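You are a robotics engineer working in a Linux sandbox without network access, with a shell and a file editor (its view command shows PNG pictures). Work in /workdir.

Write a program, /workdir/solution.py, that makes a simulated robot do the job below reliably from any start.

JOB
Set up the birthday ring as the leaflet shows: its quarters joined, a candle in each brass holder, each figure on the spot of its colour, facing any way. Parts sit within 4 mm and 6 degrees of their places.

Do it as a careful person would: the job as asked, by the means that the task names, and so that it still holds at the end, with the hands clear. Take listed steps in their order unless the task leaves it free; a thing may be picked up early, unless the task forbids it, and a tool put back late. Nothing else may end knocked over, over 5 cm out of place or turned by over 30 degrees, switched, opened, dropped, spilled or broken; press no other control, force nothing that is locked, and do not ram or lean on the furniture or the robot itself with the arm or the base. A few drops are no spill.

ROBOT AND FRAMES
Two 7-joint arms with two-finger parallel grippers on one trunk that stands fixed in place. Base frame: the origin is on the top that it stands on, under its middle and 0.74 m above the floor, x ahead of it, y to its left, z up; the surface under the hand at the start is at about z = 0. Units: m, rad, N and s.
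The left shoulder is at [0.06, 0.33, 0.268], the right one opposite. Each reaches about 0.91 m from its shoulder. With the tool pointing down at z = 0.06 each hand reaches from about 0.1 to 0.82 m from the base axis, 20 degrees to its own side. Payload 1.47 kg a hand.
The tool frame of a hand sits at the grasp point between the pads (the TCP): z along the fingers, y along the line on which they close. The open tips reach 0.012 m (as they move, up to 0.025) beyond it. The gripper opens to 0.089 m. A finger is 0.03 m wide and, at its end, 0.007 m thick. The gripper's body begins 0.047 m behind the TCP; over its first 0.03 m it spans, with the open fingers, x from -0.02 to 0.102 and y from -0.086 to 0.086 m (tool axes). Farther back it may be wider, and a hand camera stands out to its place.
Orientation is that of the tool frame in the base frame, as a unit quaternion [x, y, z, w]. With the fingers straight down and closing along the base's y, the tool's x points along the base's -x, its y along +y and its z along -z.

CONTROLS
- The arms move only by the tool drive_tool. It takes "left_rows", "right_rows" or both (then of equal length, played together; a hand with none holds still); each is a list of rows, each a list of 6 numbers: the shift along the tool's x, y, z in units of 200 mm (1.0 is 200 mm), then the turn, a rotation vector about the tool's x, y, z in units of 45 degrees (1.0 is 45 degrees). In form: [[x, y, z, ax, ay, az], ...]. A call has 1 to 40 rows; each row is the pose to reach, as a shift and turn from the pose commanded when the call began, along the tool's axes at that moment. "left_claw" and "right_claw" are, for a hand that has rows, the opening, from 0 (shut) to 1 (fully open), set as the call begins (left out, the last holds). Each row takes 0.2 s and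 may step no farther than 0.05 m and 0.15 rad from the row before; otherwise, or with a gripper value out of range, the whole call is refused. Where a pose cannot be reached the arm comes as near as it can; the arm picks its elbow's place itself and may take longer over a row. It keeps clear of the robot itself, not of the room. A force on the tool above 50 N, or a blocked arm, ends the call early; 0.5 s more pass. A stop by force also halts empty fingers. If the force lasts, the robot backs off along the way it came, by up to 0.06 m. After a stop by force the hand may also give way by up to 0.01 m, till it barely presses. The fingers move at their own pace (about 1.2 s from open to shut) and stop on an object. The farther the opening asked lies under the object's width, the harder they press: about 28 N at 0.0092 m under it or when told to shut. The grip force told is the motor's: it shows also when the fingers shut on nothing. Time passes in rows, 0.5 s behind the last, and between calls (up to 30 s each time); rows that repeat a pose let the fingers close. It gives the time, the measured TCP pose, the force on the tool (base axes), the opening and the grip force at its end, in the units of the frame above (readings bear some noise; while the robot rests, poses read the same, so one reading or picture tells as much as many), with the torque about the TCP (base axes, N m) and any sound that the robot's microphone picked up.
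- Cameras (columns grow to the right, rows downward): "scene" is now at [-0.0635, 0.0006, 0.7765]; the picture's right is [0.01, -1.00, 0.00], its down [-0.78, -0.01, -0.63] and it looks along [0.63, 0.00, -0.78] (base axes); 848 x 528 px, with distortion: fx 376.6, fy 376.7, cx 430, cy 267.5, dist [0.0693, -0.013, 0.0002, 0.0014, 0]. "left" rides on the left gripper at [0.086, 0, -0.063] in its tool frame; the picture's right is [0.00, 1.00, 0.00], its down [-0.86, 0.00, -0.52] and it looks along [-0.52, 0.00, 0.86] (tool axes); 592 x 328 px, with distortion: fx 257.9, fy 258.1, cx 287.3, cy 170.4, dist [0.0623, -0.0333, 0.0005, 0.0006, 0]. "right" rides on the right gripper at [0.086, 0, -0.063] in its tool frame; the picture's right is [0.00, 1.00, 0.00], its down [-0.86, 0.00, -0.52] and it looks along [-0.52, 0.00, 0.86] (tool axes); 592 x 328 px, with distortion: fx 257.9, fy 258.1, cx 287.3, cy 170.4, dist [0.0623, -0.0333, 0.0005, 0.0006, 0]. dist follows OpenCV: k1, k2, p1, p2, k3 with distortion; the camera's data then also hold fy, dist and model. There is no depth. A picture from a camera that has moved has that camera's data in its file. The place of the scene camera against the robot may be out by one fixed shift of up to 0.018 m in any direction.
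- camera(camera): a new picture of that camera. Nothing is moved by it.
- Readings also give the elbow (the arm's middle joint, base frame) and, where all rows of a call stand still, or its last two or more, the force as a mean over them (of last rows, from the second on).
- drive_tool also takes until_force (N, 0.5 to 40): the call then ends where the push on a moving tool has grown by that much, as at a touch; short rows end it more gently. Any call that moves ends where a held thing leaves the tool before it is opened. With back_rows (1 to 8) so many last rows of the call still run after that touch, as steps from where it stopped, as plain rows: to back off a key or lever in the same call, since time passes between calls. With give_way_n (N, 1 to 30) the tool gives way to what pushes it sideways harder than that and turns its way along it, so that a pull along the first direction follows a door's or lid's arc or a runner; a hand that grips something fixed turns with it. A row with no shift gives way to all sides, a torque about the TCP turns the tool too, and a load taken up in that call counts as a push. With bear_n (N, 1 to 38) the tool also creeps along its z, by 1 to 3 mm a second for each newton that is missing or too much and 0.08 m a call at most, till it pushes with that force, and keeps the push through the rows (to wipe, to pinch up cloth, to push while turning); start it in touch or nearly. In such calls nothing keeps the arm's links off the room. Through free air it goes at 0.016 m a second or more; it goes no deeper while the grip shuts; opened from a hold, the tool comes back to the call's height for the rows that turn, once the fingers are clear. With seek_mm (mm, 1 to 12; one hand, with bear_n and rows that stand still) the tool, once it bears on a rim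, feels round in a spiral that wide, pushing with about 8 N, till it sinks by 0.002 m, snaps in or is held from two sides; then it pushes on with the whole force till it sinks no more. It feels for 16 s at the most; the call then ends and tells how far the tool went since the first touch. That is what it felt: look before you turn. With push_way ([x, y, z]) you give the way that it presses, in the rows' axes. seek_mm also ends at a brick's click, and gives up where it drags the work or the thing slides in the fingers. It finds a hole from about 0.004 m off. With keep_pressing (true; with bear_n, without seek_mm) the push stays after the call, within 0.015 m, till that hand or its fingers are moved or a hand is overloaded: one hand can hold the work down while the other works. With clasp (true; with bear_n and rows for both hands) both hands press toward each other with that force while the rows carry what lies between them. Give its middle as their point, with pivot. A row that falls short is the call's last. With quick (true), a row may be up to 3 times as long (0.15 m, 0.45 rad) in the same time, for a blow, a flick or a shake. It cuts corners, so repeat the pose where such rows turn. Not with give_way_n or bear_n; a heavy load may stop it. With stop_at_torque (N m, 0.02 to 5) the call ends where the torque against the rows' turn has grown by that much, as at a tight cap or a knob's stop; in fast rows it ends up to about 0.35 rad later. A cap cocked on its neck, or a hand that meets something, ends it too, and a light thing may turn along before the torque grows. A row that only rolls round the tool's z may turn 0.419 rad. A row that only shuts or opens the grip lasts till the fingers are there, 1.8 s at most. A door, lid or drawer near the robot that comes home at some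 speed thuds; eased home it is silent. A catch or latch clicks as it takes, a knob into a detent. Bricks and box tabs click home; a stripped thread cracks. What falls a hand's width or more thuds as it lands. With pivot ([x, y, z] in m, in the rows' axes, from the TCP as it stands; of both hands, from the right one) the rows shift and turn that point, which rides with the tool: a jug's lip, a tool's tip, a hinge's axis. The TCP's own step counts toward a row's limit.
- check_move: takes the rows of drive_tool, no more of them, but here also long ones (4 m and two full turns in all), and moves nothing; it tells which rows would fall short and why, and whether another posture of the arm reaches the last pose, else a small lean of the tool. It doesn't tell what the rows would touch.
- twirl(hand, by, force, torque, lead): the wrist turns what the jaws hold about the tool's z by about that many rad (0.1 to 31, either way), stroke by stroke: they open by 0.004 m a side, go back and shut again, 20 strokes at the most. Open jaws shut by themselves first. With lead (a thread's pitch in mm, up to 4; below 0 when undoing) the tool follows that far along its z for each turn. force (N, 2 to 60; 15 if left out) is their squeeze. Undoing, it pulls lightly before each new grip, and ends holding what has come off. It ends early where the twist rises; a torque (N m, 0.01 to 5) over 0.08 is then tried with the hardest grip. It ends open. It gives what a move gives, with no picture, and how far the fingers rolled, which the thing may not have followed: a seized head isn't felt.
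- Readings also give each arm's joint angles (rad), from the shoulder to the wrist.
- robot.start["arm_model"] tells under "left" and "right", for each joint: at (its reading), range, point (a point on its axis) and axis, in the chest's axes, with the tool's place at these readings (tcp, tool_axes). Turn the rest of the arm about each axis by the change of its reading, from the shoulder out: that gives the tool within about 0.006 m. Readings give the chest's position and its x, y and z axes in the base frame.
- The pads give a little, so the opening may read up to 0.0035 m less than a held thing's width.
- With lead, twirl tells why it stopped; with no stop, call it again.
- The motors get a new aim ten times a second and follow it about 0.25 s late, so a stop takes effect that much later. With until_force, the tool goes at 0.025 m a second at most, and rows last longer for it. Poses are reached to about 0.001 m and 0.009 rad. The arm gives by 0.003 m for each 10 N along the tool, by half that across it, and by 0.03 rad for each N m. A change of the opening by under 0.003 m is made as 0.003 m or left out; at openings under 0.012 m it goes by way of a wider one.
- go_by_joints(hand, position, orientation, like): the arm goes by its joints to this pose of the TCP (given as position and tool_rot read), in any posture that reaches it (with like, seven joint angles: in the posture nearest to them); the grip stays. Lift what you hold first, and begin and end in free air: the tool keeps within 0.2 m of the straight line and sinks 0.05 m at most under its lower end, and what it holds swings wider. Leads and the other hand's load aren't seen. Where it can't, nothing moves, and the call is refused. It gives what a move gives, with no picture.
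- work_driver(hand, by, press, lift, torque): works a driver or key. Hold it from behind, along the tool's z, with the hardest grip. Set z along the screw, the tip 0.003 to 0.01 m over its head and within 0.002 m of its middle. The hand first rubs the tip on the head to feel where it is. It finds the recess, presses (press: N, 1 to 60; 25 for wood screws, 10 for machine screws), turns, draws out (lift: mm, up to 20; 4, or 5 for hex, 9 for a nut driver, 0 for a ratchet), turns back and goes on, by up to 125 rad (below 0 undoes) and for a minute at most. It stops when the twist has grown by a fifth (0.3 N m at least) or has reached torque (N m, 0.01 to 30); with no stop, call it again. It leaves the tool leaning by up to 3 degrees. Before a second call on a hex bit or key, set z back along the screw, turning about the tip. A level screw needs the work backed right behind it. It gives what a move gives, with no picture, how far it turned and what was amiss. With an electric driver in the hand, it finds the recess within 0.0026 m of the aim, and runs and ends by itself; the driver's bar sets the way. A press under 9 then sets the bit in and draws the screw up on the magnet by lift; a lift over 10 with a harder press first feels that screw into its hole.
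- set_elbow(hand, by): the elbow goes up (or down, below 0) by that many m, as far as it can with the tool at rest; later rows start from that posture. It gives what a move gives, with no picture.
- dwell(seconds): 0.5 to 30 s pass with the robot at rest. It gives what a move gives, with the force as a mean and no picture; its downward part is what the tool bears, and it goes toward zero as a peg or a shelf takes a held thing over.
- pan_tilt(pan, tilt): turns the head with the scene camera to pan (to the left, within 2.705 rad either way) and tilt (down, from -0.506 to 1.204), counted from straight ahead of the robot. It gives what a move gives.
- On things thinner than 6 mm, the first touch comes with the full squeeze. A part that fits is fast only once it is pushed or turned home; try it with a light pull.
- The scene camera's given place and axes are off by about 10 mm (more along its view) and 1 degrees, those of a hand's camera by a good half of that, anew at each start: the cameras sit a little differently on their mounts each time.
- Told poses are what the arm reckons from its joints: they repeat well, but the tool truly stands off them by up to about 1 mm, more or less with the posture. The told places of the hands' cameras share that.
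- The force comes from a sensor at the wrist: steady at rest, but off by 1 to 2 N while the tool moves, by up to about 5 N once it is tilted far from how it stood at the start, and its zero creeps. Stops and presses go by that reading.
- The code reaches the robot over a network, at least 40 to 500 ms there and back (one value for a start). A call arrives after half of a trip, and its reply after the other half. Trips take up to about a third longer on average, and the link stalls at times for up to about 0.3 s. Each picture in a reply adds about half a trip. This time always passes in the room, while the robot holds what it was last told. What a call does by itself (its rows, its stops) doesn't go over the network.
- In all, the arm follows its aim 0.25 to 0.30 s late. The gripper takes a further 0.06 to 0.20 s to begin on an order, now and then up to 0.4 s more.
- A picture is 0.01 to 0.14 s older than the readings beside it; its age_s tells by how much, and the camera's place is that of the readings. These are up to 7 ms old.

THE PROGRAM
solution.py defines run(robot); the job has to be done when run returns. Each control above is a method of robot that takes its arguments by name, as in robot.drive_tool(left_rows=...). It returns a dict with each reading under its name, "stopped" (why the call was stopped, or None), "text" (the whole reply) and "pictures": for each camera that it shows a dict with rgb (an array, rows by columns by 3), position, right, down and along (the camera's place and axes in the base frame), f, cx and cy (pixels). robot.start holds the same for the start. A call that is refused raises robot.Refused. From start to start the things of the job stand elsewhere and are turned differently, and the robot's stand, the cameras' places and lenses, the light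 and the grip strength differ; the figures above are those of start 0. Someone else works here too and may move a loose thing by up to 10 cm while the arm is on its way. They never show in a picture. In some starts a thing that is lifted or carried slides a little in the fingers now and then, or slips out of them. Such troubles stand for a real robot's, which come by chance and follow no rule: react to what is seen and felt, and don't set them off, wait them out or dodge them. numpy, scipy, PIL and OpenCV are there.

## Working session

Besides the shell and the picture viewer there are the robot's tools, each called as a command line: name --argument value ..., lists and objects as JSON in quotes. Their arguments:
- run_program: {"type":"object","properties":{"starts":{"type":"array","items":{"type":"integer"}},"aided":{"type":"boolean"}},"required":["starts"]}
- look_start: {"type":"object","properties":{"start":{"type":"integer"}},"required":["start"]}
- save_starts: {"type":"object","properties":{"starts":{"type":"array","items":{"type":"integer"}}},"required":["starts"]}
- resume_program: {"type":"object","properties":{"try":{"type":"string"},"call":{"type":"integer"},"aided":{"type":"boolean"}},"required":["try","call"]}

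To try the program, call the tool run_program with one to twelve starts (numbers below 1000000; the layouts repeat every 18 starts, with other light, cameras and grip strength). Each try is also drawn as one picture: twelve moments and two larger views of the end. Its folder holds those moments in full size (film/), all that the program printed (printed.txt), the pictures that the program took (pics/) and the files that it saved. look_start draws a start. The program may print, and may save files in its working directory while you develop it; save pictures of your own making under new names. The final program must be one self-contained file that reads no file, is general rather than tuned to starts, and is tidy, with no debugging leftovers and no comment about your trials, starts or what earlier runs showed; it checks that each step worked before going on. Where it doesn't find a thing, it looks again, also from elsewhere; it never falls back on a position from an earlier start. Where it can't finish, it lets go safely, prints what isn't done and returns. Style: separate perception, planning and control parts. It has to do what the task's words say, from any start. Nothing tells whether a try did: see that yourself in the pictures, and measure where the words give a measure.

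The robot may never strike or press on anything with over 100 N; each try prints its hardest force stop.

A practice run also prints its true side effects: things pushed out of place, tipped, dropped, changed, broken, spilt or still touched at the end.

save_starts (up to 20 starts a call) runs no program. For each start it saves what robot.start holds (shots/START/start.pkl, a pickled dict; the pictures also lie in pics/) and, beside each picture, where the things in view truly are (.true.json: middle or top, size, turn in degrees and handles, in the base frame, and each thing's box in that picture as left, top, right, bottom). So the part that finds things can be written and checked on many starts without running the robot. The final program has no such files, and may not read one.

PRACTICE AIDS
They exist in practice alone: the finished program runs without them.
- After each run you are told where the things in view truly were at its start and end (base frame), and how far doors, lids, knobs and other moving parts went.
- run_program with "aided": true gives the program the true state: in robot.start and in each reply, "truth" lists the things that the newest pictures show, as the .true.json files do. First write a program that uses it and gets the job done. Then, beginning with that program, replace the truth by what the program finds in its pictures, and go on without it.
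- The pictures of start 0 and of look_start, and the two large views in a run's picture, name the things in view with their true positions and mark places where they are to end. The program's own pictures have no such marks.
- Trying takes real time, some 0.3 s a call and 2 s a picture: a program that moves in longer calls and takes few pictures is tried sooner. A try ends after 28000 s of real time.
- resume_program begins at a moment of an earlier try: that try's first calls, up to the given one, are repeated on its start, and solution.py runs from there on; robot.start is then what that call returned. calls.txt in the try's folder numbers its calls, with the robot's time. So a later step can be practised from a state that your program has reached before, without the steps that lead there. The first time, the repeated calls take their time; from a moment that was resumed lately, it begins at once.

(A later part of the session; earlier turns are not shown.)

```bash
cd /workdir && cat src/i_plan.py src/k_arm.py
```

```text
# =============================================================================
# Planning: where the parts go and how they get there
# =============================================================================

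REGRASP_COST = 1.5


@dataclass(eq=False)
class Seat:
    """A place for a part: its pose, in its hosts' frames if it has any, and how deep it sinks in."""
    fits: list
    depth: float = 0
    final: bool = False
    cost: float = 0

    @property
    def hosts(self):
        return [host for host, _ in self.fits if host]

    @property
    def T(self):
        poses = [host.T @ local if host else local for host, local in self.fits]
        if len(poses) == 1:
            return pose(poses[0][:3, 3], rot_z(yaw_of(poses[0]))) if self.final else poses[0]
        own, wanted = self._joints(poses)
        axes = rot_z(np.arctan2(*np.subtract(*wanted)[1::-1]) - np.arctan2(*np.subtract(*own)[1::-1]))
        return pose(wanted.mean(0) - axes @ own.mean(0), axes)

    def _joints(self, poses):
        """A quarter's joints with its hosts: in its own frame, and where the hosts want them."""
        own = np.array([polar(RING_MIDDLE, -yaw_of(local) / 2) for _, local in self.fits])
        return own, np.array([apply(T, joint) for T, joint in zip(poses, own)])

    def misfit(self, part):
        """How far a part is off this seat: sideways, upwards and by its turn."""
        own, wanted = np.zeros((1, 3)), self.T[None, :3, 3]
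        turn = tilt_of(part.T)
        if part.kind in QUARTERS:
            if self.hosts:
                own, wanted = self._joints([host.T @ local for host, local in self.fits])
            turn = max(turn, abs(wrap(yaw_of(part.T) - yaw_of(self.T))))
        off = apply(part.T, own) - wanted
        return np.linalg.norm(off[:, :2], axis=1).max(), off[:, 2].max(), turn


def seats_for(scene, part, site):
    """The places in the ring that are ready to take a part."""
    placed = [other for other in scene.parts if other.placed and other is not part]
    if part.kind in QUARTERS:
        turns = [(host, wrap(QUARTERS[part.kind][0] - QUARTERS[host.kind][0]))
                 for host in placed if host.kind in QUARTERS]
        fits = [(host, pose(axes=rot_z(turn))) for host, turn in turns if abs(turn) < 2]
        if fits:
            return [Seat(fits, RING_HEIGHT, True)]
        return [Seat([(None, site)], 0, True)] if part.kind == "blue" else []
    if part.kind == "candle":
        seats = [Seat([(host, pose(HOLES["holder"][0]))], HOLDER_HEIGHT - CANDLE_SEAT, True)
                 for host in placed if host.kind == "holder"]
    else:
        seats = [Seat([(host, pose(hole))], PEG_LENGTH, True) for host in placed if host.kind in QUARTERS
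                 for hole, spot in zip(HOLES[host.kind], (*QUARTERS[host.kind][1:], None))
                 if spot == FIGURES.get(part.kind)]
    return [seat for seat in seats if not any(
        other.kind == part.kind and np.linalg.norm(other.T[:3, 3] - seat.T[:3, 3]) < 0.02 for other in placed)]


@dataclass
class Move:
    """A planned pick and place."""
    part: Part
    arm: "Arm"
    grasp: Grasp
    pick: Access
    seat: Seat
    release: Access
    cost: float

    @property
    def blockers(self):
        return self.pick.blockers + self.release.blockers

    @property
    def low_points(self):
        """Points of the part and of the hand where they pass so low that other parts could be in the way."""
        probes = np.concatenate([self.grasp.hand.probes, apply(inverse(self.grasp.T), self.part.shape.probes)])
        points = np.concatenate([apply(T, probes) for T in self.pick.way + self.release.way])
        return points[points[:, 2] < 0.115]


class Planner:
    """Chooses the ring's site and, for each part, the arm, the grasp and the next place."""

    def __init__(self, scene, arms):
        self.scene, self.arms, self.site = scene, arms, None

    def choose_site(self):
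        """Sets the ring's pose: clear of the furniture, in reach of both arms, with little to move."""
        scene = self.scene
        floor = Floor(scene, scene.parts)
        cells = np.argwhere((floor.room > RING_OUTER - 0.02) & (floor.level == 0))
        places = np.c_[(cells + 0.5) * floor.CELL + floor.corner, np.zeros(len(cells))]
        rim = np.array([polar(RING_OUTER, degrees * DEG) + 5 * MM * UP for degrees in range(0, 360, 5)])
        costs = np.zeros(len(places))
        for name, wish in (("peg board", 0.02), ("quarter board", 0.015), ("leaflet", 0.05)):
            thing = scene.furniture[name]
            if thing.T is not None:
                gaps = np.array([thing.shape.distance(apply(inverse(thing.T), rim + place), wish) for place in places])
                costs += 3 * (1 - gaps / wish) ** 2 + 30 * (gaps < 2 * MM)
        for arm in self.arms:
            reach = np.linalg.norm((places - arm.kinematics.shoulder)[:, :2], axis=1) + RING_MIDDLE
            costs += (np.maximum(reach - 0.64, 0) / 0.04) ** 2
        chosen = []
        for index in np.argsort(costs):
            if len(chosen) < 10 and all(np.linalg.norm(places[index] - places[k]) > 0.011 for k in chosen):
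                chosen.append(index)
        sites = [(costs[index] + self._site_cost(shifted(spin, places[index])), shifted(spin, places[index]))
                 for index in chosen for spin in SPINS]
        self.site = min(sites, key=lambda pair: pair[0])[1] if sites else None

    def adopt_site(self, blue):
        """Takes the blue quarter's pose as the site if it lies there or is joined; returns whether it did."""
        own = pose(blue.T[:3, 3] * (1, 1, 0), rot_z(yaw_of(blue.T)))
        shift, turn = difference(self.site, blue.T, blue.middle)
        joined = any(part.T is not None and difference(own @ pose(axes=rot_z(QUARTERS[part.kind][0])),
                                                       part.T, part.middle)[0] < 8 * MM
                     for part in self.scene.parts if part.kind in ("red", "green"))
        if joined or (shift < 6 * MM and turn < 3 * DEG):
            self.site = own
        return self.site is own

    def _site_cost(self, site):
        cost, gone, in_way = 0, [], set()
        for kind, (turn, *_) in QUARTERS.items():
            gone += self.scene.of_kind(kind)
            around, T = Surroundings(self.scene, gone), site @ pose(axes=rot_z(turn))
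            grasp = min(grasps_of(kind)[0], key=lambda grasp: grasp.cost + grasp.T[2, 2])
            gaps = around.measure(shape_of(kind), T, {}, only_loose=True)
            around.measure(hand_shape(round(grasp.opening / MM), True), T @ grasp.T, gaps)
            in_way |= {thing for thing, gap in gaps.items() if gap < 3 * MM and thing.kind not in FURNITURE}
            cost += min(3, crowding({thing: gap for thing, gap in gaps.items() if thing not in in_way}, 8 * MM)[0])
        return cost + sum(3 if thing.kind in QUARTERS else 1.5 * thing.upright for thing in in_way)

    def best_move(self, part, seats, budget=np.inf):
        """The cheapest way to take a part to one of the seats in one grasp; None if there is none."""
        around, (grasps, local) = Surroundings(self.scene, [part]), grasps_of(part.kind)
        tools, best = levelled(part) @ local, None
        if not seats:
            return None
        at_end = lean_costs(seats[0].T @ local)
        base = np.array([grasp.cost for grasp in grasps]) + lean_costs(tools)
        base[tools[:, 2, 3] + 0.023 * tools[:, 2, 2] - 0.0135 * np.abs(tools[:, 2, 0]) < 1 * MM] = np.inf
        costs = np.array([base + arm_costs(arm, tools) for arm in self.arms])
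        floor, crowded = min(seat.cost for seat in seats), {}
        for flat in np.argsort(costs + at_end, axis=None):
            which, index = np.unravel_index(flat, costs.shape)
            arm, grasp, spent = self.arms[which], grasps[index], costs[which, index]
            limit = best.cost - 0.6 if best else budget
            if not spent + at_end[index] + floor < limit:
                break
            left = limit - spent
            pick = find_access(around, arm.kinematics, tools[index], grasp, part.shape, left - at_end[index] - floor)
            found = pick and self.best_release(around, arm, part, grasp, seats, left - pick.cost, crowded)
            if found:
                seat, release, cost = found
                best = Move(part, arm, grasp, pick, seat, release, spent + pick.cost + cost)
        return best

    def best_release(self, around, arm, part, grasp, seats, budget=np.inf, crowded=None):
        """The cheapest seat for a held part: the seat, the way to it and their cost; or None."""
        crowded = {} if crowded is None else crowded
        spins = SPINS if part.kind not in QUARTERS and tilt_of(seats[0].T) < 0.1 else SPINS[:1]
        tools = np.concatenate([seat.T @ spins @ grasp.T for seat in seats])
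        costs = np.repeat([seat.cost for seat in seats], len(spins)) + lean_costs(tools) + arm_costs(arm, tools)
        best = None
        for index in np.argsort(costs)[:400]:
            seat = seats[index // len(spins)]
            limit = best[2] - 0.3 if best else budget
            if costs[index] >= limit:
                break
            left = limit - costs[index]
            if seat not in crowded:
                crowded[seat] = crowding(around.measure(part.shape, seat.T, {}, only_loose=True), 4 * MM)
            extra, blockers = crowded[seat]
            release = find_access(around, arm.kinematics, tools[index], grasp, part.shape, left - extra)
            if release:
                release.blockers += blockers
                extra += hiding_cost(around, tools[index], seat)
                if release.cost + extra < left:
                    best = seat, release, costs[index] + release.cost + extra
        return best

    def resting_seats(self, part, attitude, yaws, keep_off=NOWHERE, count=16):
        """Roomy level spots for a part in an attitude, clear of the given points and of the ring's site."""
        poses, room = Floor(self.scene, [part], keep_off).spots(part.shape, attitude, yaws)
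        middles = poses[:, :3, :3] @ part.shape.middle + poses[:, :3, 3]
        standing = tilt_of(pose(axes=attitude)) < 0.1
        wish = 0.025 if part.kind in QUARTERS else 0.05 if standing else 0.07
        costs = 2 * np.maximum(0, 1 - room / wish) ** 2 + np.where(room < 8 * MM, np.inf, 0)
        costs += np.linalg.norm(middles - part.middle, axis=1) + np.maximum(0.38 - middles[:, 0], 0) * 25
        left_reach, right_reach = (np.linalg.norm((middles - arm.kinematics.shoulder)[:, :2], axis=1)
                                   for arm in self.arms)
        costs += (np.maximum(np.minimum(left_reach, right_reach) - 0.62, 0) / 0.06) ** 2
        if standing:
            outline = part.shape.probes[::1 + len(part.shape.probes) // 60]
            points = outline @ poses[:, :3, :3].transpose(0, 2, 1) + poses[:, None, :3, 3] - self.site[:3, 3]
            costs += 4 * (np.linalg.norm(points[..., :2], axis=2).min(1) < RING_OUTER + 0.02)
            costs += 3 * (part.kind == "candle")
        chosen = []
        for index in np.argsort(costs)[:3000]:
            apart = np.linalg.norm(middles[chosen] - middles[index], axis=1) > 0.05
            if np.isfinite(costs[index]) and len(chosen) < count and (
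                    apart | (np.abs(poses[chosen, :3, :3] - poses[index, :3, :3]).max((1, 2)) > 0.3)).all():
                chosen.append(index)
        return [Seat([(None, poses[index])], cost=costs[index]) for index in chosen]

    def standing_seats(self, part, keep_off=NOWHERE, count=16):
        """Free places where a part can stand; a candle is safest in a hole of the peg board."""
        if part.kind in QUARTERS:
            yaws = yaw_of(part.T) + np.arange(12) * 30 * DEG
            return self.resting_seats(part, np.eye(3), yaws, keep_off, 2 * count)
        seats, board = self.resting_seats(part, np.eye(3), [0], keep_off, count), self.scene.furniture["peg board"]
        if part.kind == "candle" and board.T is not None:
            taken = np.concatenate([keep_off, *(apply(other.T, other.shape.probes) for other in self.scene.parts
                                                if other.T is not None and other is not part)])
            for hole in HOLES["peg board"]:
                room = np.linalg.norm((taken - apply(board.T, hole))[:, :2], axis=1).min(initial=1)
                if room > 0.025:
                    seats.append(Seat([(board, pose(hole))], PEG_LENGTH, cost=0.05 / room))
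        return sorted(seats, key=lambda seat: seat.cost)

    def set_aside(self, part, keep_off=NOWHERE):
        """The next move on a part's way to stand upright at a free place, or None."""
        best = self.best_move(part, self.standing_seats(part, keep_off), np.inf if part.upright else 12)
        if part.upright or part.kind in QUARTERS or (best and best.cost < 8):
            return best
        attitude = lying_attitude(part.kind, levelled(part))
        stops = [seat for yaw in np.arange(8) * 45 * DEG for seat in self.resting_seats(part, attitude, [yaw], count=4)]
        return self.by_way_of(part, stops, lambda: self.standing_seats(part, keep_off), best) or best

    def by_way_of(self, part, stops, goals, rival):
        """A move to that stop from which a part gets to its goals best; None if the rival move is better."""
        origin, scored = part.T, []
        for stop in stops:
            part.T = stop.T
            after = self.best_move(part, goals(), min([14] + [other.cost + 0.5 for other in scored]))
            part.T = origin
            if after:
                scored.append(Seat(stop.fits, stop.depth, cost=after.cost + stop.cost / 3))
        return self.best_move(part, scored, rival.cost - REGRASP_COST if rival else np.inf)

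    def way_into(self, arm, tool):
        """A free way for an arm and its load into a tool pose, or None."""
        access = find_access(Surroundings(self.scene, [arm.load]), arm.kinematics, tool, arm.grasp, arm.load.shape)
        return access.way if access and not access.blockers else None

    def plan_rest(self, arm):
        """A free spot for what an arm holds, standing or else lying, and the way to it; or None."""
        part = arm.load
        part.T = arm.aim @ inverse(arm.grasp.T)
        around, choices = Surroundings(self.scene, [part]), [self.standing_seats(part, count=30)]
        if part.kind not in QUARTERS:
            yaws = np.arange(8) * 45 * DEG
            choices.append(self.resting_seats(part, lying_attitude(part.kind, part.T), yaws, count=30))
        for seats in filter(None, choices):
            found = self.best_release(around, arm, part, arm.grasp, seats, BLOCKER_COST + 2)
            if found and not found[1].blockers:
                return found[:2]
        return None

    def next_move(self, part):
        """The next move on a part's way into the ring: there at once, or to a better place first."""
        seats = seats_for(self.scene, part, self.site)
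        if not seats:
            return None
        direct = self.best_move(part, seats)
        if direct and (direct.cost < 6 or part.upright):
            return direct
        if part.upright:
            stops = self.standing_seats(part, apply(part.T, part.shape.probes), 6)
            return self.by_way_of(part, stops, lambda: seats, None)
        aside = self.set_aside(part)
        return direct if direct and not (aside and aside.cost + REGRASP_COST < direct.cost) else aside


def lying_attitude(kind, T):
    """How a part lies on a level place, with that side up which is the upper one in a pose."""
    if kind in FIGURES:
        return rot_x(np.copysign(95 * DEG, T[2, 1]))
    return rot_y(-(77 if kind == "holder" else 90) * DEG) @ rot_z(-np.arctan2(T[2, 1], T[2, 0]))


def arm_costs(arm, tools):
    """Small costs for rolling the wrist far and for changing arms; infinite where it can't reach."""
    away = tools[:, :3, 3] - arm.kinematics.shoulder
    wrist = np.linalg.norm(away - 0.25 * tools[:, :3, 2], axis=1)
    azimuth = np.arctan2(tools[:, 0, 1], -tools[:, 1, 1])
    roll = np.abs(wrap(azimuth - np.arctan2(away[:, 1], away[:, 0])))
    return np.where(wrist < 0.73, 0.12 * roll + 0.4 * arm.parked + np.maximum(wrist - 0.66, 0) * 15, np.inf)


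def hiding_cost(around, tool, seat):
    """A cost if another part would stand between the hand's camera and the mouth of a seat."""
    mouth = seat.T[:3, 3] + seat.depth * UP
    sight = np.linspace(mouth, apply(shifted(tool, 0.03 * UP), CAMERA_PLACE), 30)[3:]
    return 0.7 * any(part.kind not in QUARTERS and part not in seat.hosts
                     and part.shape.distance(apply(inverse(part.T), sight)) < 4 * MM for part in around.parts)


# =============================================================================
# Control: the arms
# =============================================================================

PARKING = {"left": pose((0.44, 0.40, 0.32), tool_axes(0)), "right": pose((0.50, -0.42, 0.30), tool_axes(0))}
# The force that counts as a touch, that with which pegs are pressed, and how far the arm sags by each newton.
TOUCH, PRESS, SAG = 4.0, 5.0, 0.5 * MM


class Mishap(Exception):
    """Something is not as it was expected, so the scene has to be looked at and planned anew."""


class Arm:
    """Moves one hand to poses in the base frame and takes its pictures."""

    def __init__(self, robot, side):
        self.robot, self.side, self.reading = robot, side, robot.start
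        self.kinematics = Kinematics(robot.start["arm_model"][side], robot.start["chest position"])
        self.camera = Camera()
        self.told_aim = self.told
        self.parked = False
        self.view = None
        self.load = self.grasp = None

    def read(self, name):
        return np.array(self.reading[f"{self.side}_{name}"])

    @property
    def told(self):
        return pose(self.read("position"), Rotation.from_quat(self.read("tool_rot")).as_matrix())

    @property
    def T(self):
        return shifted(self.told, self.camera.offset)

    @property
    def aim(self):
        return shifted(self.told_aim, self.camera.offset)

    @property
    def gap(self):
        return float(self.read("finger_gap"))

    def drive(self, poses, gap=None, **options):
        """Plays poses as rows of one call; returns whether the hand got to the last."""
        steps = [inverse(self.aim) @ T for T in poses]
        options[f"{self.side}_rows"] = [
            [*(step[:3, 3] / 0.2).tolist(), *(rotation_vector(step[:3, :3]) / (45 * DEG)).tolist()]
            for step in steps]
        if gap is not None:
            options[f"{self.side}_claw"] = float(np.clip(gap / MAX_GAP, 0, 1))
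        self.reading, self.parked = self.robot.drive_tool(**options), False
        text = self.reading["text"]
        arrived = not (self.reading["stopped"] or "out of reach" in text or "leant on" in text)
        self.kinematics.bulge += 1 * MM * ("upper arm leant on" in text)
        self.told_aim = shifted(poses[-1], -self.camera.offset)
        if not arrived or np.linalg.norm((self.told_aim - self.told)[:3, 3]) > 2.5 * MM:
            self.told_aim = self.told
        if self.load and self.gap < self.grasp.width - 6 * MM:
            load, self.load = self.load, None
            load.T = self.T @ inverse(self.grasp.T)
            load.forget()
            raise Mishap(f"the {load.kind} slipped out of the fingers")
        return arrived

    def follow(self, poses, gap=None, **options):
        """Plays any number of poses; returns whether the hand got to the last."""
        return all(self.drive(poses[start:start + 20], gap, **options) for start in range(0, len(poses), 20))

    def go(self, corners, gap=None, step=0.04, **options):
        """Goes through poses on straight lines."""
        poses = []
        for start, end in zip([self.aim, *corners], corners):
            poses += self.kinematics.line(start, end, self.read("joint angles"), step)
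        return self.follow(poses, gap, **options)

    def feel(self, corners, step=0.04, force=TOUCH):
        """Goes slowly through poses and stops at a touch; returns whether there was none."""
        return self.go(corners, step=step, until_force=force)

    def press(self, rows, **options):
        """Lets the hand sink till it bears on something, and eases off there."""
        down = -UP @ self.aim[:3, :3]
        self.drive([self.aim] * rows, bear_n=PRESS, push_way=down.tolist(), **options)
        self.told_aim = self.told
        if not self.reading["stopped"]:
            self.told_aim = shifted(self.told, -PRESS * SAG * UP)

    def set_gap(self, gap):
        self.drive([self.aim], gap)

    def straighten(self):
        """Brings the elbow back up if it has strayed to a side."""
        elbow = self.read("elbow") - self.kinematics.shoulder
        if abs(polar(1, self.kinematics.heading(self.T[:3, 3]) + np.pi / 2) @ elbow) > 0.035:
            self.reading = self.robot.set_elbow(hand=self.side, by=0.1)

    def look(self):
        picture = self.robot.camera(camera=self.side)["pictures"][self.side]
        self.view = View(picture, self.camera, self.told, self.gap)
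        if self.load:
            self.load.T = self.view.tool @ inverse(self.grasp.T)
        return self.view


class Pilot:
    """Takes the hands through the free space of the scene, one at a time."""

    def __init__(self, robot, scene):
        self.scene = scene
        self.arms = self.left, self.right = Arm(robot, "left"), Arm(robot, "right")

    def travel(self, arm, end, gap=None):
        for other in self.arms:
            if other is not arm:
                self.park(other)
        self._travel(arm, end, gap)

    def park(self, arm):
        if not arm.parked:
            self._travel(arm, PARKING[arm.side], None)
            arm.parked = True

    def _travel(self, arm, end, gap):
        carried = [(hand_shape(round(max(arm.gap, gap or 0) / MM)), np.eye(4))]
        if arm.load:
            carried.append((arm.load.shape, inverse(arm.grasp.T)))
        around = Surroundings(self.scene, [arm.load])
        for _ in range(3):
            route = find_route(around, arm.kinematics, arm.read("joint angles"), arm.aim, end, carried)
            if route:
                if not arm.follow(route, gap):
                    raise Mishap(f"the {arm.side} hand was stopped on its way")
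                arm.straighten()
                return
            home = polar(-0.015, arm.kinematics.heading(arm.aim[:3, 3]))
            arm.feel([shifted(arm.aim, home + 0.03 * UP)])
        raise Mishap(f"there is no free way for the {arm.side} hand")
```

```bash
cd /workdir && cat src/l_look.py src/m_handle.py src/n_job.py
```

```text
# =============================================================================
# Control: looking
# =============================================================================

# Poses that scan the work area, as x, y, z and the camera's azimuth in degrees.
SCAN = {"right": ((0.58, -0.10, 0.19, 90), (0.66, -0.05, 0.19, 0), (0.68, -0.27, 0.19, 0),
                  (0.56, -0.33, 0.19, -90), (0.50, -0.42, 0.30, 0)),
        "left": ((0.48, 0.17, 0.19, -90), (0.64, 0.17, 0.19, -90), (0.68, 0.10, 0.19, 0), (0.68, 0.30, 0.19, 0),
                 (0.66, 0.35, 0.20, 90), (0.50, 0.35, 0.20, 90), (0.50, 0.28, 0.19, 150))}
# Poses round the blue quarter that calibrate the right camera, as azimuth, pitch and
# roll in degrees and distance; the left hand mirrors them.
ORBIT = ((0, 0, 0, 0.11), (-60, 20, 0, 0.14), (-100, 0, 0, 0.12),
         (20, 0, 22, 0.15), (80, -15, 0, 0.15), (125, 0, 0, 0.14))
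OVERVIEW = {"right": pose((0.56, -0.05, 0.28), tool_axes(0)), "left": pose((0.56, 0.08, 0.26), tool_axes(0))}


class Lookout:
    """Moves the hands' cameras about in order to find the things and to measure them."""

    def __init__(self, pilot, scene):
        self.pilot, self.scene = pilot, scene

    def first_survey(self):
        """Calibrates both cameras on the blue quarter and finds everything, from high above."""
        left, right = self.pilot.arms
        unwound = pose((0.42, 0.27, 0.32), tool_axes(90 * DEG * np.sign(left.read("joint angles")[6])))
        views = self._views_from(left, [PARKING["left"]], [unwound])
        blues = []
        for arm in (right, left):
            orbit, blue = self._calibrate(arm)
            views += orbit[:2] + self._views_from(arm, self._scan(arm))
            matching = [view for view in orbit + views
                        if view.camera is arm.camera and agreement([view], shape_of("blue"), blue) > 0.3]
            blues.append(apply(calibrate(matching, shape_of("blue"), blue), shape_of("blue").middle))
        right.parked = True
        if np.linalg.norm(blues[0] - blues[1]) < 4 * MM:
            left.camera.offset = left.camera.offset + blues[0] - blues[1]
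        self.scene.find_table(views)
        self.scene.find(views)

    def _calibrate(self, arm):
        """Returns an overview, views all round the blue quarter, and its pose."""
        shape, mirror = shape_of("blue"), 1 if arm.side == "right" else -1
        for attempt in range(4):
            views = self._views_from(arm, [shifted(OVERVIEW[arm.side], (0, 0.04 * mirror * attempt, 0))])
            search = Search(views, (0.33, -0.25, 0.02), (0.75, 0.25, 0.02))
            guesses = search.candidates(shape, "blue", [np.eye(3)], [0], (1, 1, 0, 0, 0, 1), 1 + attempt)
            if not guesses:
                continue
            point = np.clip(apply(guesses[0], shape.middle), (0.45, -0.14, 0), (0.6, 0.14, 1))
            poses = []
            for azimuth, pitch, roll, distance in ORBIT:
                axes = tool_axes(mirror * azimuth * DEG) @ rot_y(pitch * DEG) @ rot_x(mirror * roll * DEG)
                poses.append(pose(point + 5 * MM * UP - distance * axes[:, 2], axes))
            orbit = self._views_from(arm, [T for T in poses if arm.kinematics.posture(T) is not None])
            blue = calibrate(orbit, shape, guesses[0])
            if sum(agreement([view], shape, blue) > 0.75 for view in orbit) >= max(4, len(orbit) - 1):
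                return views + orbit, blue
            arm.camera.correction, arm.camera.offset = np.eye(4), np.zeros(3)
        raise Mishap(f"the {arm.side} camera could not be calibrated on the blue quarter")

    @staticmethod
    def _scan(arm):
        return [pose(row[:3], tool_axes(row[3] * DEG)) for row in SCAN[arm.side]]

    @staticmethod
    def _views_from(arm, poses, via=()):
        """Views from poses that lie so high that straight lines between them are free."""
        views = []
        for T in poses:
            arm.go([*via, T])
            views.append(arm.look())
        return views

    def _visit(self, arm, poses):
        """Views from those of the poses to which there is a free way."""
        views = []
        for T in poses:
            try:
                self.pilot.travel(arm, T, MAX_GAP)
            except Mishap:
                continue
            views.append(arm.look())
        return views

    def views_of(self, point, count):
        """Views of a point from several sides, by the arm at work if it can take them."""
        around = Surroundings(self.scene)
        options = [(arm, find_viewpoints(around, arm.kinematics, arm.view, point, count)) for arm in self.pilot.arms]
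        arm, poses = min(options, key=lambda option: (
            np.linalg.norm(point - option[0].kinematics.shoulder) + 0.15 * option[0].parked - len(option[1])))
        if poses and np.linalg.norm(poses[0] - arm.aim) > np.linalg.norm(poses[-1] - arm.aim):
            poses.reverse()
        return self._visit(arm, poses)

    def search_near(self, point):
        """Looks again at all that lies round a point, and searches there for what is lost."""
        views = self.views_of(point, 4)
        self.scene.update(views, [part for part in self.scene.parts
                                  if part.T is not None and np.linalg.norm(part.middle - point) < 0.12])
        reach = np.array([0.2, 0.2, 1])
        area = np.clip([point - reach, point + reach], *WORK_AREA)
        if views and self.scene.lost():
            self.scene.find(views, area)

    def search_everywhere(self):
        """Scans the whole work area again."""
        views = []
        for arm in sorted(self.pilot.arms, key=lambda arm: arm.parked):
            views += self._visit(arm, [OVERVIEW[arm.side], *self._scan(arm)])
        self.scene.update(views)
        self.scene.find(views)

    def inspect(self, site):
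        """Measures all parts of the ring anew, each from several sides."""
        arm, views = self.pilot.right, []
        for turn in np.arange(-120, 121, 60) * DEG:
            azimuth = arm.kinematics.heading(site[:3, 3]) + turn
            views += self._visit(arm, [pose(site[:3, 3] + polar(0.03, azimuth) + 0.19 * UP, tool_axes(azimuth))])
        self.scene.update(views, [part for part in self.scene.parts
                                  if part.T is not None and np.linalg.norm(part.middle - site[:3, 3]) < 0.16])
        if views and self.scene.lost():
            self.scene.find(views)


# =============================================================================
# Control: taking and putting
# =============================================================================

HOVER = 6 * MM
SUNK = 4 * MM
MOST_SLIDE = 12 * MM


class Handler:
    """Carries out planned moves by sight and by touch."""

    def __init__(self, pilot, planner, scene):
        self.pilot, self.planner, self.scene = pilot, planner, scene

    def take(self, move):
        """Grips a part and lifts it; returns False if a look shows that the plan doesn't fit it."""
        arm, part, grasp, way = move.arm, move.part, move.grasp, move.pick.way
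        planned, middle = part.T, part.middle
        self.pilot.travel(arm, way[-1], grasp.opening)
        level = self._outlook(arm, way, middle)
        if level < len(way) - 1 and not arm.feel([way[level]]):
            self._retreat(arm, way)
            raise Mishap(f"something is in the way above the {part.kind}")
        self._watch(arm, [part])
        shift, turn = difference(planned, part.T, middle)
        if shift > 3 * MM or turn > 8 * DEG:
            return False
        way = [arm.aim @ inverse(arm.view.tool) @ part.T @ inverse(planned) @ T for T in way]
        if not (arm.feel([way[2], shifted(way[0], 4 * MM * UP)]) and arm.feel(way[:1], 2 * MM)):
            if arm.T[2, 3] - way[0][2, 3] > 3 * MM:
                self._retreat(arm, way)
                raise Mishap(f"the fingers met something beside the {part.kind}")
            arm.go([shifted(arm.aim, 1 * MM * UP)])
        arm.set_gap(0)
        arm.load, arm.grasp, part.placed = part, grasp, False
        if not (-4.5 * MM < arm.gap - grasp.width < 2.5 * MM and self._measure_load(arm, 0)):
            arm.load = None
            arm.set_gap(grasp.opening)
            self._retreat(arm, way)
            raise Mishap(f"the fingers did not close on the {part.kind} as they should")
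        if not arm.feel([way[2], way[-1]], force=15):
            raise Mishap(f"the {part.kind} is caught")
        return True

    def put(self, arm, seat, release):
        """Brings the held part into its seat, lets go and looks at the result."""
        part, way, slack = arm.load, release.way, MOST_SLIDE
        self.pilot.travel(arm, way[-1])
        if part.kind in QUARTERS and seat.hosts:
            self._watch(arm, seat.hosts)
        if not arm.feel([shifted(way[0], max(seat.depth + HOVER, 0.015) * UP)]):
            arm.feel([shifted(arm.aim, HOVER * UP)])
        for attempt in range(6):
            tool, way = self._hover(arm, seat, way, slack)
            height = self._lower(arm, seat, tool, attempt)
            if height < SUNK or not seat.depth:
                break
            excess = height - (seat.depth - 1 * MM)
            if 2 * MM < abs(excess) < MOST_SLIDE and (attempt == 0 or excess > 0) and part.kind not in QUARTERS:
                arm.grasp = Grasp(inverse(shifted(arm.T @ inverse(arm.grasp.T), -excess * UP)) @ arm.T, arm.grasp.width)
                height, slack = height - excess, 0
            arm.feel([shifted(arm.T, (max(seat.depth - height, 0) + HOVER / 2) * UP)], 5 * MM, 10)
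        else:
            raise Mishap(f"the {part.kind} does not go in")
        sunk = arm.T @ inverse(arm.grasp.T)
        part.T, arm.load = shifted(sunk, -height * UP), None
        arm.drive([arm.T], arm.grasp.opening)
        way = [shifted(T, arm.aim[:3, 3] - way[0][:3, 3]) for T in way]
        self._retreat(arm, way[:self._outlook(arm, way, part.middle) + 1])
        self._watch(arm, [*seat.hosts, part])

    def _hover(self, arm, seat, way, slack):
        """Brings the held part right over its seat; returns the tool's pose in the seat and the way there."""
        part = arm.load
        for _ in range(4):
            if not self._measure_load(arm, slack) and seat.final:
                raise Mishap(f"the {part.kind} does not sit in the fingers as it should")
            self._compare(arm, seat.hosts)
            goal = seat.T
            if part.kind not in QUARTERS:
                goal = pose(goal[:3, 3], rotation(swing(part.T[:3, 2], goal[:3, 2])) @ part.T[:3, :3])
            tool = goal @ arm.grasp.T
            shift, turn = difference(way[0], tool, way[0][:3, 3])
            if shift > 5 * MM or turn > 5 * DEG:
                way = self.planner.way_into(arm, tool)
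                if not way:
                    raise Mishap(f"the {part.kind} has shifted too far in the fingers")
            above = shifted(arm.aim @ inverse(arm.view.tool) @ tool, (seat.depth + HOVER / 2) * UP)
            near = np.linalg.norm((above - arm.aim)[:2, 3]) < 4 * MM and difference(above, arm.aim, UP)[1] < 4 * DEG
            if not arm.feel([shifted(above, (0 if near else HOVER / 2) * UP)], 5 * MM):
                arm.feel([shifted(arm.aim, HOVER / 2 * UP)])
            if near:
                return tool, way
        raise Mishap(f"the {part.kind} could not be brought over its place")

    @staticmethod
    def _lower(arm, seat, tool, attempt):
        """Lowers the held part as far as it goes; returns how far above its seat it then is."""
        def height():
            return arm.T[2, 3] - tool[2, 3]

        if seat.depth and arm.load.kind not in QUARTERS:
            arm.press(20, give_way_n=1)
        else:
            arm.feel([shifted(arm.aim, -(height() + 8 * MM) * UP)], 2.5 * MM)
        if seat.depth and SUNK < height() < seat.depth - 4 * MM:
            arm.press(15, give_way_n=1)
        if seat.depth and height() > SUNK and attempt % 2:
            arm.press(2, seek_mm=4)
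        return height()

    def set_down(self, arm):
        """Frees the hand of its load: at a free spot if it can, otherwise where it is."""
        arm.feel([shifted(arm.aim, 0.03 * UP)], force=10)
        plan = self.planner.plan_rest(arm)
        if plan:
            try:
                self.put(arm, *plan)
            except Mishap:
                pass
        if arm.load:
            part = arm.load
            arm.feel([pose(np.r_[arm.aim[:2, 3], 0.025], arm.aim[:3, :3])], 5 * MM)
            part.T, arm.load = arm.T @ inverse(arm.grasp.T), None
            part.forget()
            arm.set_gap(arm.grasp.opening)
            arm.feel([shifted(arm.aim, 0.08 * UP)])

    @staticmethod
    def _outlook(arm, way, point):
        """The last pose of a way from which the camera has a point well in its picture."""
        return max([index for index in range(3, len(way)) if arm.view.would_frame(way[index], point)]
                   or [len(way) - 1])

    @staticmethod
    def _retreat(arm, way):
        arm.feel([T for T in (way[2], way[-1]) if T[2, 3] > arm.aim[2, 3]] or [way[-1]], force=10)

    def _measure_load(self, arm, slack):
        """Looks at how the held part sits in the fingers; returns whether that could be made out."""
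        part, view = arm.load, arm.look()
        held = fit_held(view, part.shape, inverse(arm.grasp.T), slack, self.scene.known([part]))
        if held is not None:
            arm.grasp, part.T = Grasp(inverse(held), arm.grasp.width), view.tool @ held
        return held is not None

    def _watch(self, arm, parts):
        arm.look()
        self._compare(arm, parts)

    def _compare(self, arm, parts):
        """Measures these parts in the hand's last picture, and checks that the others are still there."""
        for part in self.scene.update([arm.view], parts, arm.load):
            if part in parts or not arm.load:
                raise Mishap(f"the {part.kind} is not where it was")


# =============================================================================
# The job
# =============================================================================

STEPS = (("blue",), ("red", "green"), ("yellow",), ("holder",), ("star", "boat", "tree", "lighthouse"),
         ("house", "four", "heart", "fish"), ("candle",))
# How far a part may be off its seat, sideways, upwards and by its turn: to count as
# sitting in it at all, and to be left as it is.
SEATED = (6 * MM, 5 * MM, 12 * DEG)
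NEAT = {"quarter": (2 * MM, 3.5 * MM, 1.2 * DEG), "peg": (4 * MM, 3.5 * MM, 6 * DEG)}
MOST_TRIES, MOST_INSPECTIONS = 9, 12


class Job:
    """Works through the leaflet's steps, always from what the cameras last showed."""

    def __init__(self, robot):
        self.scene = Scene()
        self.pilot = Pilot(robot, self.scene)
        self.lookout = Lookout(self.pilot, self.scene)
        self.planner = Planner(self.scene, self.pilot.arms)
        self.handler = Handler(self.pilot, self.planner, self.scene)
        self.tries = dict.fromkeys(self.scene.parts, 0)
        self.redone = dict.fromkeys(self.scene.parts, 0)
        self.missing, self.inspections = set(), 0

    def build(self):
        self.lookout.first_survey()
        self.take_stock()
        while self.inspections < MOST_INSPECTIONS:
            move = self.choose_move()
            if not move:
                self.inspect()
                move = self.choose_move()
                if not move:
                    break
            settled = [part for part in self.scene.parts if part.placed and part is not move.part]
            self.attempt(move)
            self.take_stock([move.part] if move.part.kind in QUARTERS else [])
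            if not all(part.placed for part in settled):
                self.inspect()

    def inspect(self):
        """Looks at the whole ring and takes stock of it afresh."""
        self.inspections, self.missing = self.inspections + 1, set()
        self.lookout.inspect(self.planner.site)
        self.take_stock(self.scene.parts)

    def attempt(self, move):
        """Carries out a move and clears up after a mishap."""
        self.tries[move.part] += 1
        try:
            if self.handler.take(move):
                self.handler.put(move.arm, move.seat, move.release)
        except Mishap as mishap:
            print(f"Trouble: {mishap}.")
            point = move.arm.aim[:3, 3] * (1, 1, 0)
            self.free_hand(move.arm)
            if not set(self.scene.lost()) - self.missing:
                self.lookout.search_near(point)

    def free_hand(self, arm):
        try:
            if arm.load:
                self.handler.set_down(arm)
        except Mishap as mishap:
            print(f"Trouble: {mishap}.")

    def find_lost(self):
        """Searches for lost things: where they were last seen, then everywhere."""
        for wide in (False, True, False, True):
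            lost = [thing for thing in self.scene.lost() if thing not in self.missing]
            if lost and wide:
                self.lookout.search_everywhere()
            for thing in [] if wide else lost:
                if thing.T is None and thing.last_seen is not None:
                    self.lookout.search_near(thing.last_seen * (1, 1, 0))
        self.missing = set(self.scene.lost())

    def take_stock(self, doubted=()):
        """Works out which parts are in their places; the doubted ones have to sit neatly."""
        self.find_lost()
        scene, planner = self.scene, self.planner
        for part in scene.parts:
            part.placed = False
        blue = scene.of_kind("blue")[0]
        if planner.site is None or (blue.T is not None and not planner.adopt_site(blue)):
            planner.choose_site()
        for part in (part for step in STEPS for part in scene.parts if part.kind in step and part.T is not None):
            misfits = [np.abs(seat.misfit(part)) for seat in seats_for(scene, part, planner.site)]
            part.placed = any((misfit < SEATED).all() for misfit in misfits)
            if part.placed and part in doubted and self.redone[part] < 2 and not scene.riders(part):
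                neat = NEAT["quarter" if part.kind in QUARTERS else "peg"]
                part.placed = part is blue or any((misfit < neat).all() for misfit in misfits)
                self.redone[part] += not part.placed

    def choose_move(self):
        """The next move: lying parts are stood up while there is room, then come the leaflet's steps."""
        open_parts = [part for part in self.scene.parts
                      if part.T is not None and not part.placed and self.tries[part] < MOST_TRIES]
        if not any(part.placed for part in self.scene.parts):
            lying = [part for part in open_parts if not part.upright]
            move = self.cheapest(lying, self.planner.set_aside)
            if move:
                return move
        for step in STEPS:
            move = self.cheapest([part for part in open_parts if part.kind in step], self.planner.next_move)
            if move:
                return move
        return None

    def cheapest(self, parts, plan):
        """The cheapest of the parts' moves or, if something is in its way, the move that clears that."""
        moves = []
        for move in filter(None, map(plan, parts)):
            moves.append(move)
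            if move.cost < 3:
                break
        for move in sorted(moves, key=lambda move: move.cost):
            keep_off = []
            while move and move.blockers and len(keep_off) < 4:
                blocker = move.blockers[0]
                keep_off.append(move.low_points)
                move = self.tries[blocker] < MOST_TRIES and self.planner.set_aside(blocker, np.concatenate(keep_off))
            if move and not move.blockers:
                return move
        return None

    def finish(self):
        """Frees the hands, takes them clear and tells what isn't done."""
        for arm in self.pilot.arms:
            self.free_hand(arm)
            try:
                self.pilot.park(arm)
            except Mishap as mishap:
                print(f"Trouble: {mishap}.")
        undone = [part.kind + (" quarter" if part.kind in QUARTERS else "")
                  for part in self.scene.parts if not part.placed]
        print("Not in place: " + ", ".join(undone) + "." if undone else "The birthday ring is set up.")


def run(robot):
    job = Job(robot)
    try:
        job.build()
    except (Mishap, robot.Refused) as reason:
        print(f"Cannot go on: {reason}.")
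    job.finish()
```

```bash
cd /workdir && cat src/d_view.py
```

```text
TABLE_RGB = np.array([118.0, 148.0, 120.0])
LEVELS = 64


def colour_features(rgb):
    """Two log colour ratios and the log brightness."""
    logs = np.log(np.asarray(rgb, np.float32) + 12)
    return np.stack([logs[..., 0] - logs[..., 1], logs[..., 2] - logs[..., 1], logs.mean(-1)], -1)


@lru_cache(maxsize=None)
def colour_table():
    """For every colour code, how well it fits each material (0 to 1)."""
    levels = (np.arange(LEVELS) + 0.5) * 320 / LEVELS
    features = colour_features(np.stack(np.meshgrid(levels, levels, levels, indexing="ij"), -1))
    features = features.reshape(-1, 3)
    density = np.zeros((len(features), len(MATERIALS)), np.float32)
    for material, mean, spread in COLOURS:
        root = np.zeros((3, 3))
        root[np.tril_indices(3)] = np.array(spread) / 1000
        distance = (((features - np.array(mean) / 1000) @ np.linalg.inv(root).T) ** 2).sum(1)
        density[:, MATERIAL[material]] += (1 + distance / 10) ** -6.5 / np.prod(np.diag(root))
    ranked = np.sort(density, axis=1)
    rival = np.where(density == ranked[:, -1:], ranked[:, -2:-1], ranked[:, -1:])
    return density / (density + 0.3 * rival + 0.05)


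def colour_codes(rgb):
    level = np.clip(rgb * (LEVELS / 320), 0, LEVELS - 1).astype(np.int32)
    return (level[..., 0] * LEVELS + level[..., 1]) * LEVELS + level[..., 2]


def table_gain(rgb):
    """Channel gains that give the green table top its standard colour; None if little is seen."""
    small = cv2.blur(rgb, (5, 5))[::4, ::4].reshape(-1, 3)
    features, standard = colour_features(small), colour_features(TABLE_RGB)
    green = -(features[:, 0] + features[:, 1]) / 2
    table = ((green > 0.09) & (green < 0.32) & (np.abs(features[:, 0] - features[:, 1]) < 0.28)
             & (features[:, 2] > standard[2] - 0.6))
    return TABLE_RGB / np.median(small[table], axis=0) if table.mean() > 0.02 else None


class Camera:
    """A hand camera's corrections: its place on the mount, its arm's offset and its colours."""

    def __init__(self):
        self.mounts = []
        self.correction = np.eye(4)
        self.offset = np.zeros(3)
        self.gain = np.ones(3)

    @property
    def mount(self):
        """The camera's told pose in the tool frame, as a mean that is free of the readings' noise."""
        mean = np.mean(self.mounts, axis=0)
        return pose(mean[:3, 3], Rotation.from_matrix(mean[:3, :3]).as_matrix())


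class View:
    """An undistorted, colour-balanced picture with the poses of its camera and of the hand."""

    def __init__(self, picture, camera, tool, gap):
        self.camera, self.gap = camera, gap
        axes = np.array([picture["right"], picture["down"], picture["along"]]).T
        self.told = pose(picture["position"], Rotation.from_matrix(axes).as_matrix())
        camera.mounts.append(inverse(tool) @ self.told)
        self.told_tool = self.told @ inverse(camera.mount)
        self.focal = np.float32([picture["f"], picture.get("fy", picture["f"])])
        self.centre = np.float32([picture["cx"], picture["cy"]])
        matrix = np.diag([*self.focal, 1])
        matrix[:2, 2] = self.centre
        rgb = np.asarray(picture["rgb"], np.float32)
        self.size = np.int16(rgb.shape[1::-1])
        maps = cv2.initUndistortRectifyMap(matrix, np.array(picture.get("dist", np.zeros(5))),
                                           None, matrix, self.size.tolist(), cv2.CV_32FC1)
        rgb = cv2.remap(rgb, *maps, cv2.INTER_CUBIC)
        gain = table_gain(np.maximum(rgb, 0))
        if gain is not None:
            camera.gain = gain
        self.rgb = cv2.GaussianBlur(np.maximum(rgb * camera.gain, 0).astype(np.float32), (0, 0), 0.6)
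        self.codes = colour_codes(self.rgb)
        self.valid = ((maps[0] > 2) & (maps[0] < self.size[0] - 3)
                      & (maps[1] > 2) & (maps[1] < self.size[1] - 3))
        self.valid[[0, -1]] = self.valid[:, [0, -1]] = False

    @property
    def T(self):
        return shifted(self.told @ self.camera.correction, self.camera.offset)

    @property
    def tool(self):
        return shifted(self.told_tool, self.camera.offset)

    @property
    def fingers(self):
        return hand_shape(round(self.gap / MM), True), self.tool

    def project(self, points):
        """Pixels and depths of points in the base frame."""
        T = self.T.astype(points.dtype)
        local = (points - T[:3, 3]) @ T[:3, :3]
        depth = np.maximum(local[..., 2], 1e-3)
        return local[..., :2] / depth[..., None] * self.focal + self.centre, depth

    def pixels(self, points):
        """Row and column of each point; what lies outside goes to the border, which isn't valid."""
        uv = np.clip(self.project(points)[0] + 0.5, 0, self.size - 1).astype(np.int32)
        return uv[..., 1], uv[..., 0]

    def shows(self, point):
        return self.valid[self.pixels(point)] and not self.hidden(point[None], ())[0]

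    def would_frame(self, tool, point):
        """Whether a point would lie well inside the picture with the hand at another pose."""
        uv, depth = self.project(apply(self.tool @ inverse(tool), point))
        return depth > 0.05 and (np.abs(uv / self.size - 0.5) < 0.38).all()

    def cover(self, shape, T, grow=0):
        """The mask of the pixels that a shape covers."""
        mask = np.zeros(self.valid.shape, np.uint8)
        local, near = inverse(self.T) @ T, 0.02
        for corners in shape.solid_corners:
            corners = apply(local, corners)
            front, back = corners[corners[:, 2] >= near, None], corners[corners[:, 2] < near]
            if len(front):
                cuts = front + (back - front) * (front[..., 2:] - near) / (front - back)[..., 2:]
                points = np.concatenate([front[:, 0], cuts.reshape(-1, 3)])
                uv = points[:, :2] / points[:, 2:] * self.focal + self.centre
                cv2.fillConvexPoly(mask, cv2.convexHull(uv.round().astype(np.int32)), 1)
        return cv2.dilate(mask, np.ones((2 * grow + 1,) * 2, np.uint8)) > 0

    def explained(self, shape, T):
        """The pixels on and beside a shape that show one of its colours."""
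        fits = colour_table()[:, np.unique(shape.materials)].max(1)[self.codes] > 0.2
        return self.cover(shape, T, 2) & (cv2.dilate(fits.astype(np.uint8), np.ones((3, 3), np.uint8)) > 0)

    def cast(self, points, things):
        """What the rays to points meet first, of the (shape, pose) pairs: its depth in ray lengths and its material."""
        origin = self.T[:3, 3]
        rays = points - origin
        depths, materials = np.full(len(points), np.inf), np.full(len(points), MATERIAL["table"])
        for shape, T in [self.fingers, *things]:
            towards = apply(T, shape.middle) - origin
            near = np.flatnonzero(np.linalg.norm(np.cross(unit(rays), towards), axis=1) < shape.radius)
            if len(near):
                depth, material = shape.cast(apply(inverse(T), origin), rays[near] @ T[:3, :3])
                first = depth < depths[near]
                depths[near[first]], materials[near[first]] = depth[first], material[first]
        return depths, materials

    def hidden(self, points, occluders):
        """Which points lie behind the fingers or behind one of the other (shape, pose) pairs."""
        return self.cast(points, occluders)[0] < 0.995


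# =============================================================================
# Perception: fitting a shape's outline to the edges in the pictures
# =============================================================================

EDGE_BIAS = 0.5


@dataclass
class Outline:
    """Points on a shape's visible outline, in its own frame, with the material just inside."""
    points: np.ndarray
    tangents: np.ndarray
    materials: np.ndarray


def visible_outline(view, shape, T, occluders, most=260):
    origin = apply(inverse(T), view.T[:3, 3])
    rays = shape.edge_points - origin
    first, second = shape.edge_normals
    rim = ((first * rays).sum(1) * (second * rays).sum(1) < 0) & (
        shape.edge_materials != MATERIAL["hole"]) & view.valid[view.pixels(apply(T, shape.edge_points))]
    rim = np.flatnonzero(rim)
    rim = rim[::1 + len(rim) // (2 * most)]
    rays, tangents, materials = rays[rim], shape.edge_tangents[rim], shape.edge_materials[rim]
    outward = np.cross(rays, tangents)
    sense = np.sign((outward * (first + second)[rim]).sum(1, keepdims=True))
    step = unit(outward) * sense * np.linalg.norm(rays, axis=1, keepdims=True) / view.focal[0]
    keep = np.ones(len(rim), bool)
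    for offset in (-1.8, -0.3, 0.3, 1.8):
        keep &= (shape.cast(origin, rays + offset * step)[1] == materials) == (offset < 0)
    for offset in (-2, 2):
        keep &= ~view.hidden(apply(T, origin + rays + offset * step), occluders)
    return Outline(shape.edge_points[rim][keep], (tangents * sense)[keep], materials[keep])


def match_outline(view, outline, T, reach):
    """Finds the picture's edge across each outline point, within reach pixels.

    Returns the points, the pixels that each moves per metre of shift, the
    pixels by which it should move, and how surely its edge was found.
    """
    points = apply(T, outline.points)
    uv, depth = view.project(points)
    plane = unit(np.cross(points - view.T[:3, 3], outline.tangents @ T[:3, :3].T))
    across = plane @ view.T[:3, :2]
    gradient = plane * (view.focal[0] / depth / np.linalg.norm(across, axis=1))[:, None]
    offsets = np.arange(-reach - 2, reach + 2.1, 0.5)
    grid = (uv[:, None] + unit(across)[:, None] * offsets[:, None]).astype(np.float32)
    rgb = cv2.remap(view.rgb, grid[..., 0], grid[..., 1], cv2.INTER_LINEAR,
                    borderMode=cv2.BORDER_REPLICATE)
    own = colour_table()[colour_codes(rgb), outline.materials[:, None]]
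    before, after = rgb[:, 2:-6], rgb[:, 6:-2]
    contrast = np.linalg.norm((colour_features(after) - colour_features(before)) * (1, 1, 0.45), axis=2)
    inside, outside = np.maximum(own[:, :-8], own[:, 1:-7]), np.minimum(own[:, 8:], own[:, 7:-1])
    evidence = np.sqrt(contrast) * np.sqrt(inside) * (1.15 - outside)
    best = (evidence * (1 - 0.35 * (offsets[4:-4] / reach) ** 2)).argmax(1)
    rows = np.arange(len(best))
    window = rgb[rows[:, None], best[:, None] + np.arange(9)]
    change = window[:, 7:].mean(1) - window[:, :2].mean(1)
    slope = np.maximum(np.einsum("nkc,nc->nk", np.diff(window, axis=1), change), 0) ** 2
    fine = (slope * (np.arange(8) - 3.5)).sum(1) / (slope.sum(1) + 1e-9) * 0.5
    return points, gradient, offsets[4:-4][best] + fine, np.clip(evidence[rows, best] / 0.4 - 0.3, 0, 1)


def edge_equations(view, outline, T, reach, about):
    """Weighted rows (shift, turn about a point) and targets that move an outline onto its edges.

    Blur lets a whole outline seem a little wider or narrower, so that share is taken out.
    """
    points, gradient, miss, sureness = match_outline(view, outline, T, reach)
    weight = np.sqrt(sureness / (1 + (miss / (0.3 * reach)) ** 2) / (1 + len(points) / 60)) / 0.35
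    rows = np.c_[gradient, np.cross(points - about, gradient), miss]
    share = 1 - (1 + (weight ** 2).sum() * EDGE_BIAS ** 2) ** -0.5
    rows = (rows - share * (weight ** 2 @ rows) / ((weight ** 2).sum() + 1e-9)) * weight[:, None]
    return rows[:, :6], rows[:, 6]


def fit_pose(views, shape, T, sigma, frame=None, occluders=(), reaches=(6, 4, 2.5, 1.5)):
    """The pose that fits the outline best.

    sigma tells how far T may be off: three shifts and three turns in the given
    frame (by default the base's axes at the shape's middle).
    """
    frame = pose(apply(T, shape.middle)) if frame is None else frame
    axes, about = np.kron(np.eye(2), frame[:3, :3]), frame[:3, 3]
    prior, moved = np.diag(1 / np.array(sigma) ** 2), np.zeros(6)
    for reach in reaches:
        outlines = [visible_outline(view, shape, T, occluders) for view in views]
        seen = [pair for pair in zip(views, outlines) if len(pair[1].points) > 5]
        for _ in range(2 if seen else 0):
            rows, targets = map(np.concatenate, zip(*[
                edge_equations(view, outline, T, reach, about) for view, outline in seen]))
            rows = rows @ axes
            step = np.linalg.solve(rows.T @ rows + prior, rows.T @ targets - prior @ moved)
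            moved += step
            shift, turn = np.split(axes @ step, 2)
            T, about = shifted(turned(T, turn, about), shift), about + shift
    return T


def colour_match(views, shape, T, occluders=(), absent=False):
    """The share of a shape's visible area that has the right colour, and that area in whole views.

    With absent, the right colour is that of what lies behind the shape.
    """
    pick = slice(None, None, 1 + len(shape.face_points) // 500)
    local, materials = shape.face_points[pick], shape.face_materials[pick]
    points, right, visible, whole = apply(T, local), 0, 0, 1e-9
    for view in views:
        origin = apply(inverse(T), view.T[:3, 3])
        facing = (unit(origin - local) * shape.face_normals[pick]).sum(1)
        rows, columns = view.pixels(points)
        whole += facing.clip(0).sum() / len(views)
        seen = np.flatnonzero((facing > 0.1) & view.valid[rows, columns] & (materials != MATERIAL["hole"]))
        if len(seen) >= 8:
            seen = seen[(shape.cast(origin, local[seen] - origin)[0] > 0.998)
                        & ~view.hidden(points[seen], occluders)]
            wanted = view.cast(points[seen], occluders)[1] if absent else materials[seen]
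            right += facing[seen] @ colour_table()[view.codes[rows[seen], columns[seen]], wanted]
            visible += facing[seen].sum()
    return right / (visible + 1.0), visible / whole


def edge_match(views, shape, T, occluders):
    """The share of a shape's visible outline that has an edge in the pictures."""
    found, length = 0, 3.0
    for view in views:
        outline = visible_outline(view, shape, T, occluders)
        if len(outline.points):
            _, _, miss, sureness = match_outline(view, outline, T, 3)
            found += (sureness / (1 + (miss / 1.5) ** 4)).sum()
            length += len(miss)
    return found / length


def agreement(views, shape, T, occluders=()):
    """How well the pictures bear out a pose, from 0 to 1: by its colours and by its edges."""
    return np.sqrt(colour_match(views, shape, T, occluders)[0] * edge_match(views, shape, T, occluders))


def absence(views, shape, T, occluders):
    """By how much the colours at a shape's place fit what lies behind it better than the shape."""
    return colour_match(views, shape, T, occluders, True)[0] - colour_match(views, shape, T, occluders)[0]


def fit_held(view, shape, held, slack, occluders):
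    """A held part's pose in the tool frame, or None.

    One picture hardly tells a shift along its line of sight, so the part is taken
    to have sunk or turned in the fingers only where it clearly is not as expected;
    slack tells how far it may have sunk.
    """
    closing = view.tool[:3, 1]
    level = unit(np.cross(closing, UP))
    pinch = pose(apply(view.tool, (0, 0, 0.018)), np.c_[level, closing, np.cross(level, closing)])
    expected = view.tool @ held

    def fit(start, aside, sink, turn):
        T = fit_pose([view], shape, start, (aside, 0.5 * MM, sink, 0.7 * DEG, turn, 1 * DEG),
                     pinch, occluders, (8, 5, 3, 2, 1.5))
        return agreement([view], shape, T, occluders), T, *difference(expected, T, pinch[:3, 3])

    score, T, shift, _ = fit(expected, 1.2 * MM, 0.1 * MM, 0.6 * DEG)
    if slack:
        score -= 0.06 * max(0, shift / MM - 1.5)
    if slack and score < 0.72:
        for share, degrees in itertools.product((0, 0.3, 0.6, 1), (0, -9, 9, -22, 22)):
            start = shifted(turned(expected, closing * degrees * DEG, pinch[:3, 3]), -share * slack * UP)
            other_score, other, shift, turn = fit(start, 0.1 * MM, slack / 4, 4 * DEG if degrees else 0.6 * DEG)
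            other_score -= 0.03 + 0.002 * shift / MM + 0.003 * turn / DEG + 0.03 * bool(degrees)
            if other_score > score:
                score, T = other_score, other
    return inverse(view.tool) @ T if score > 0.34 else None
```

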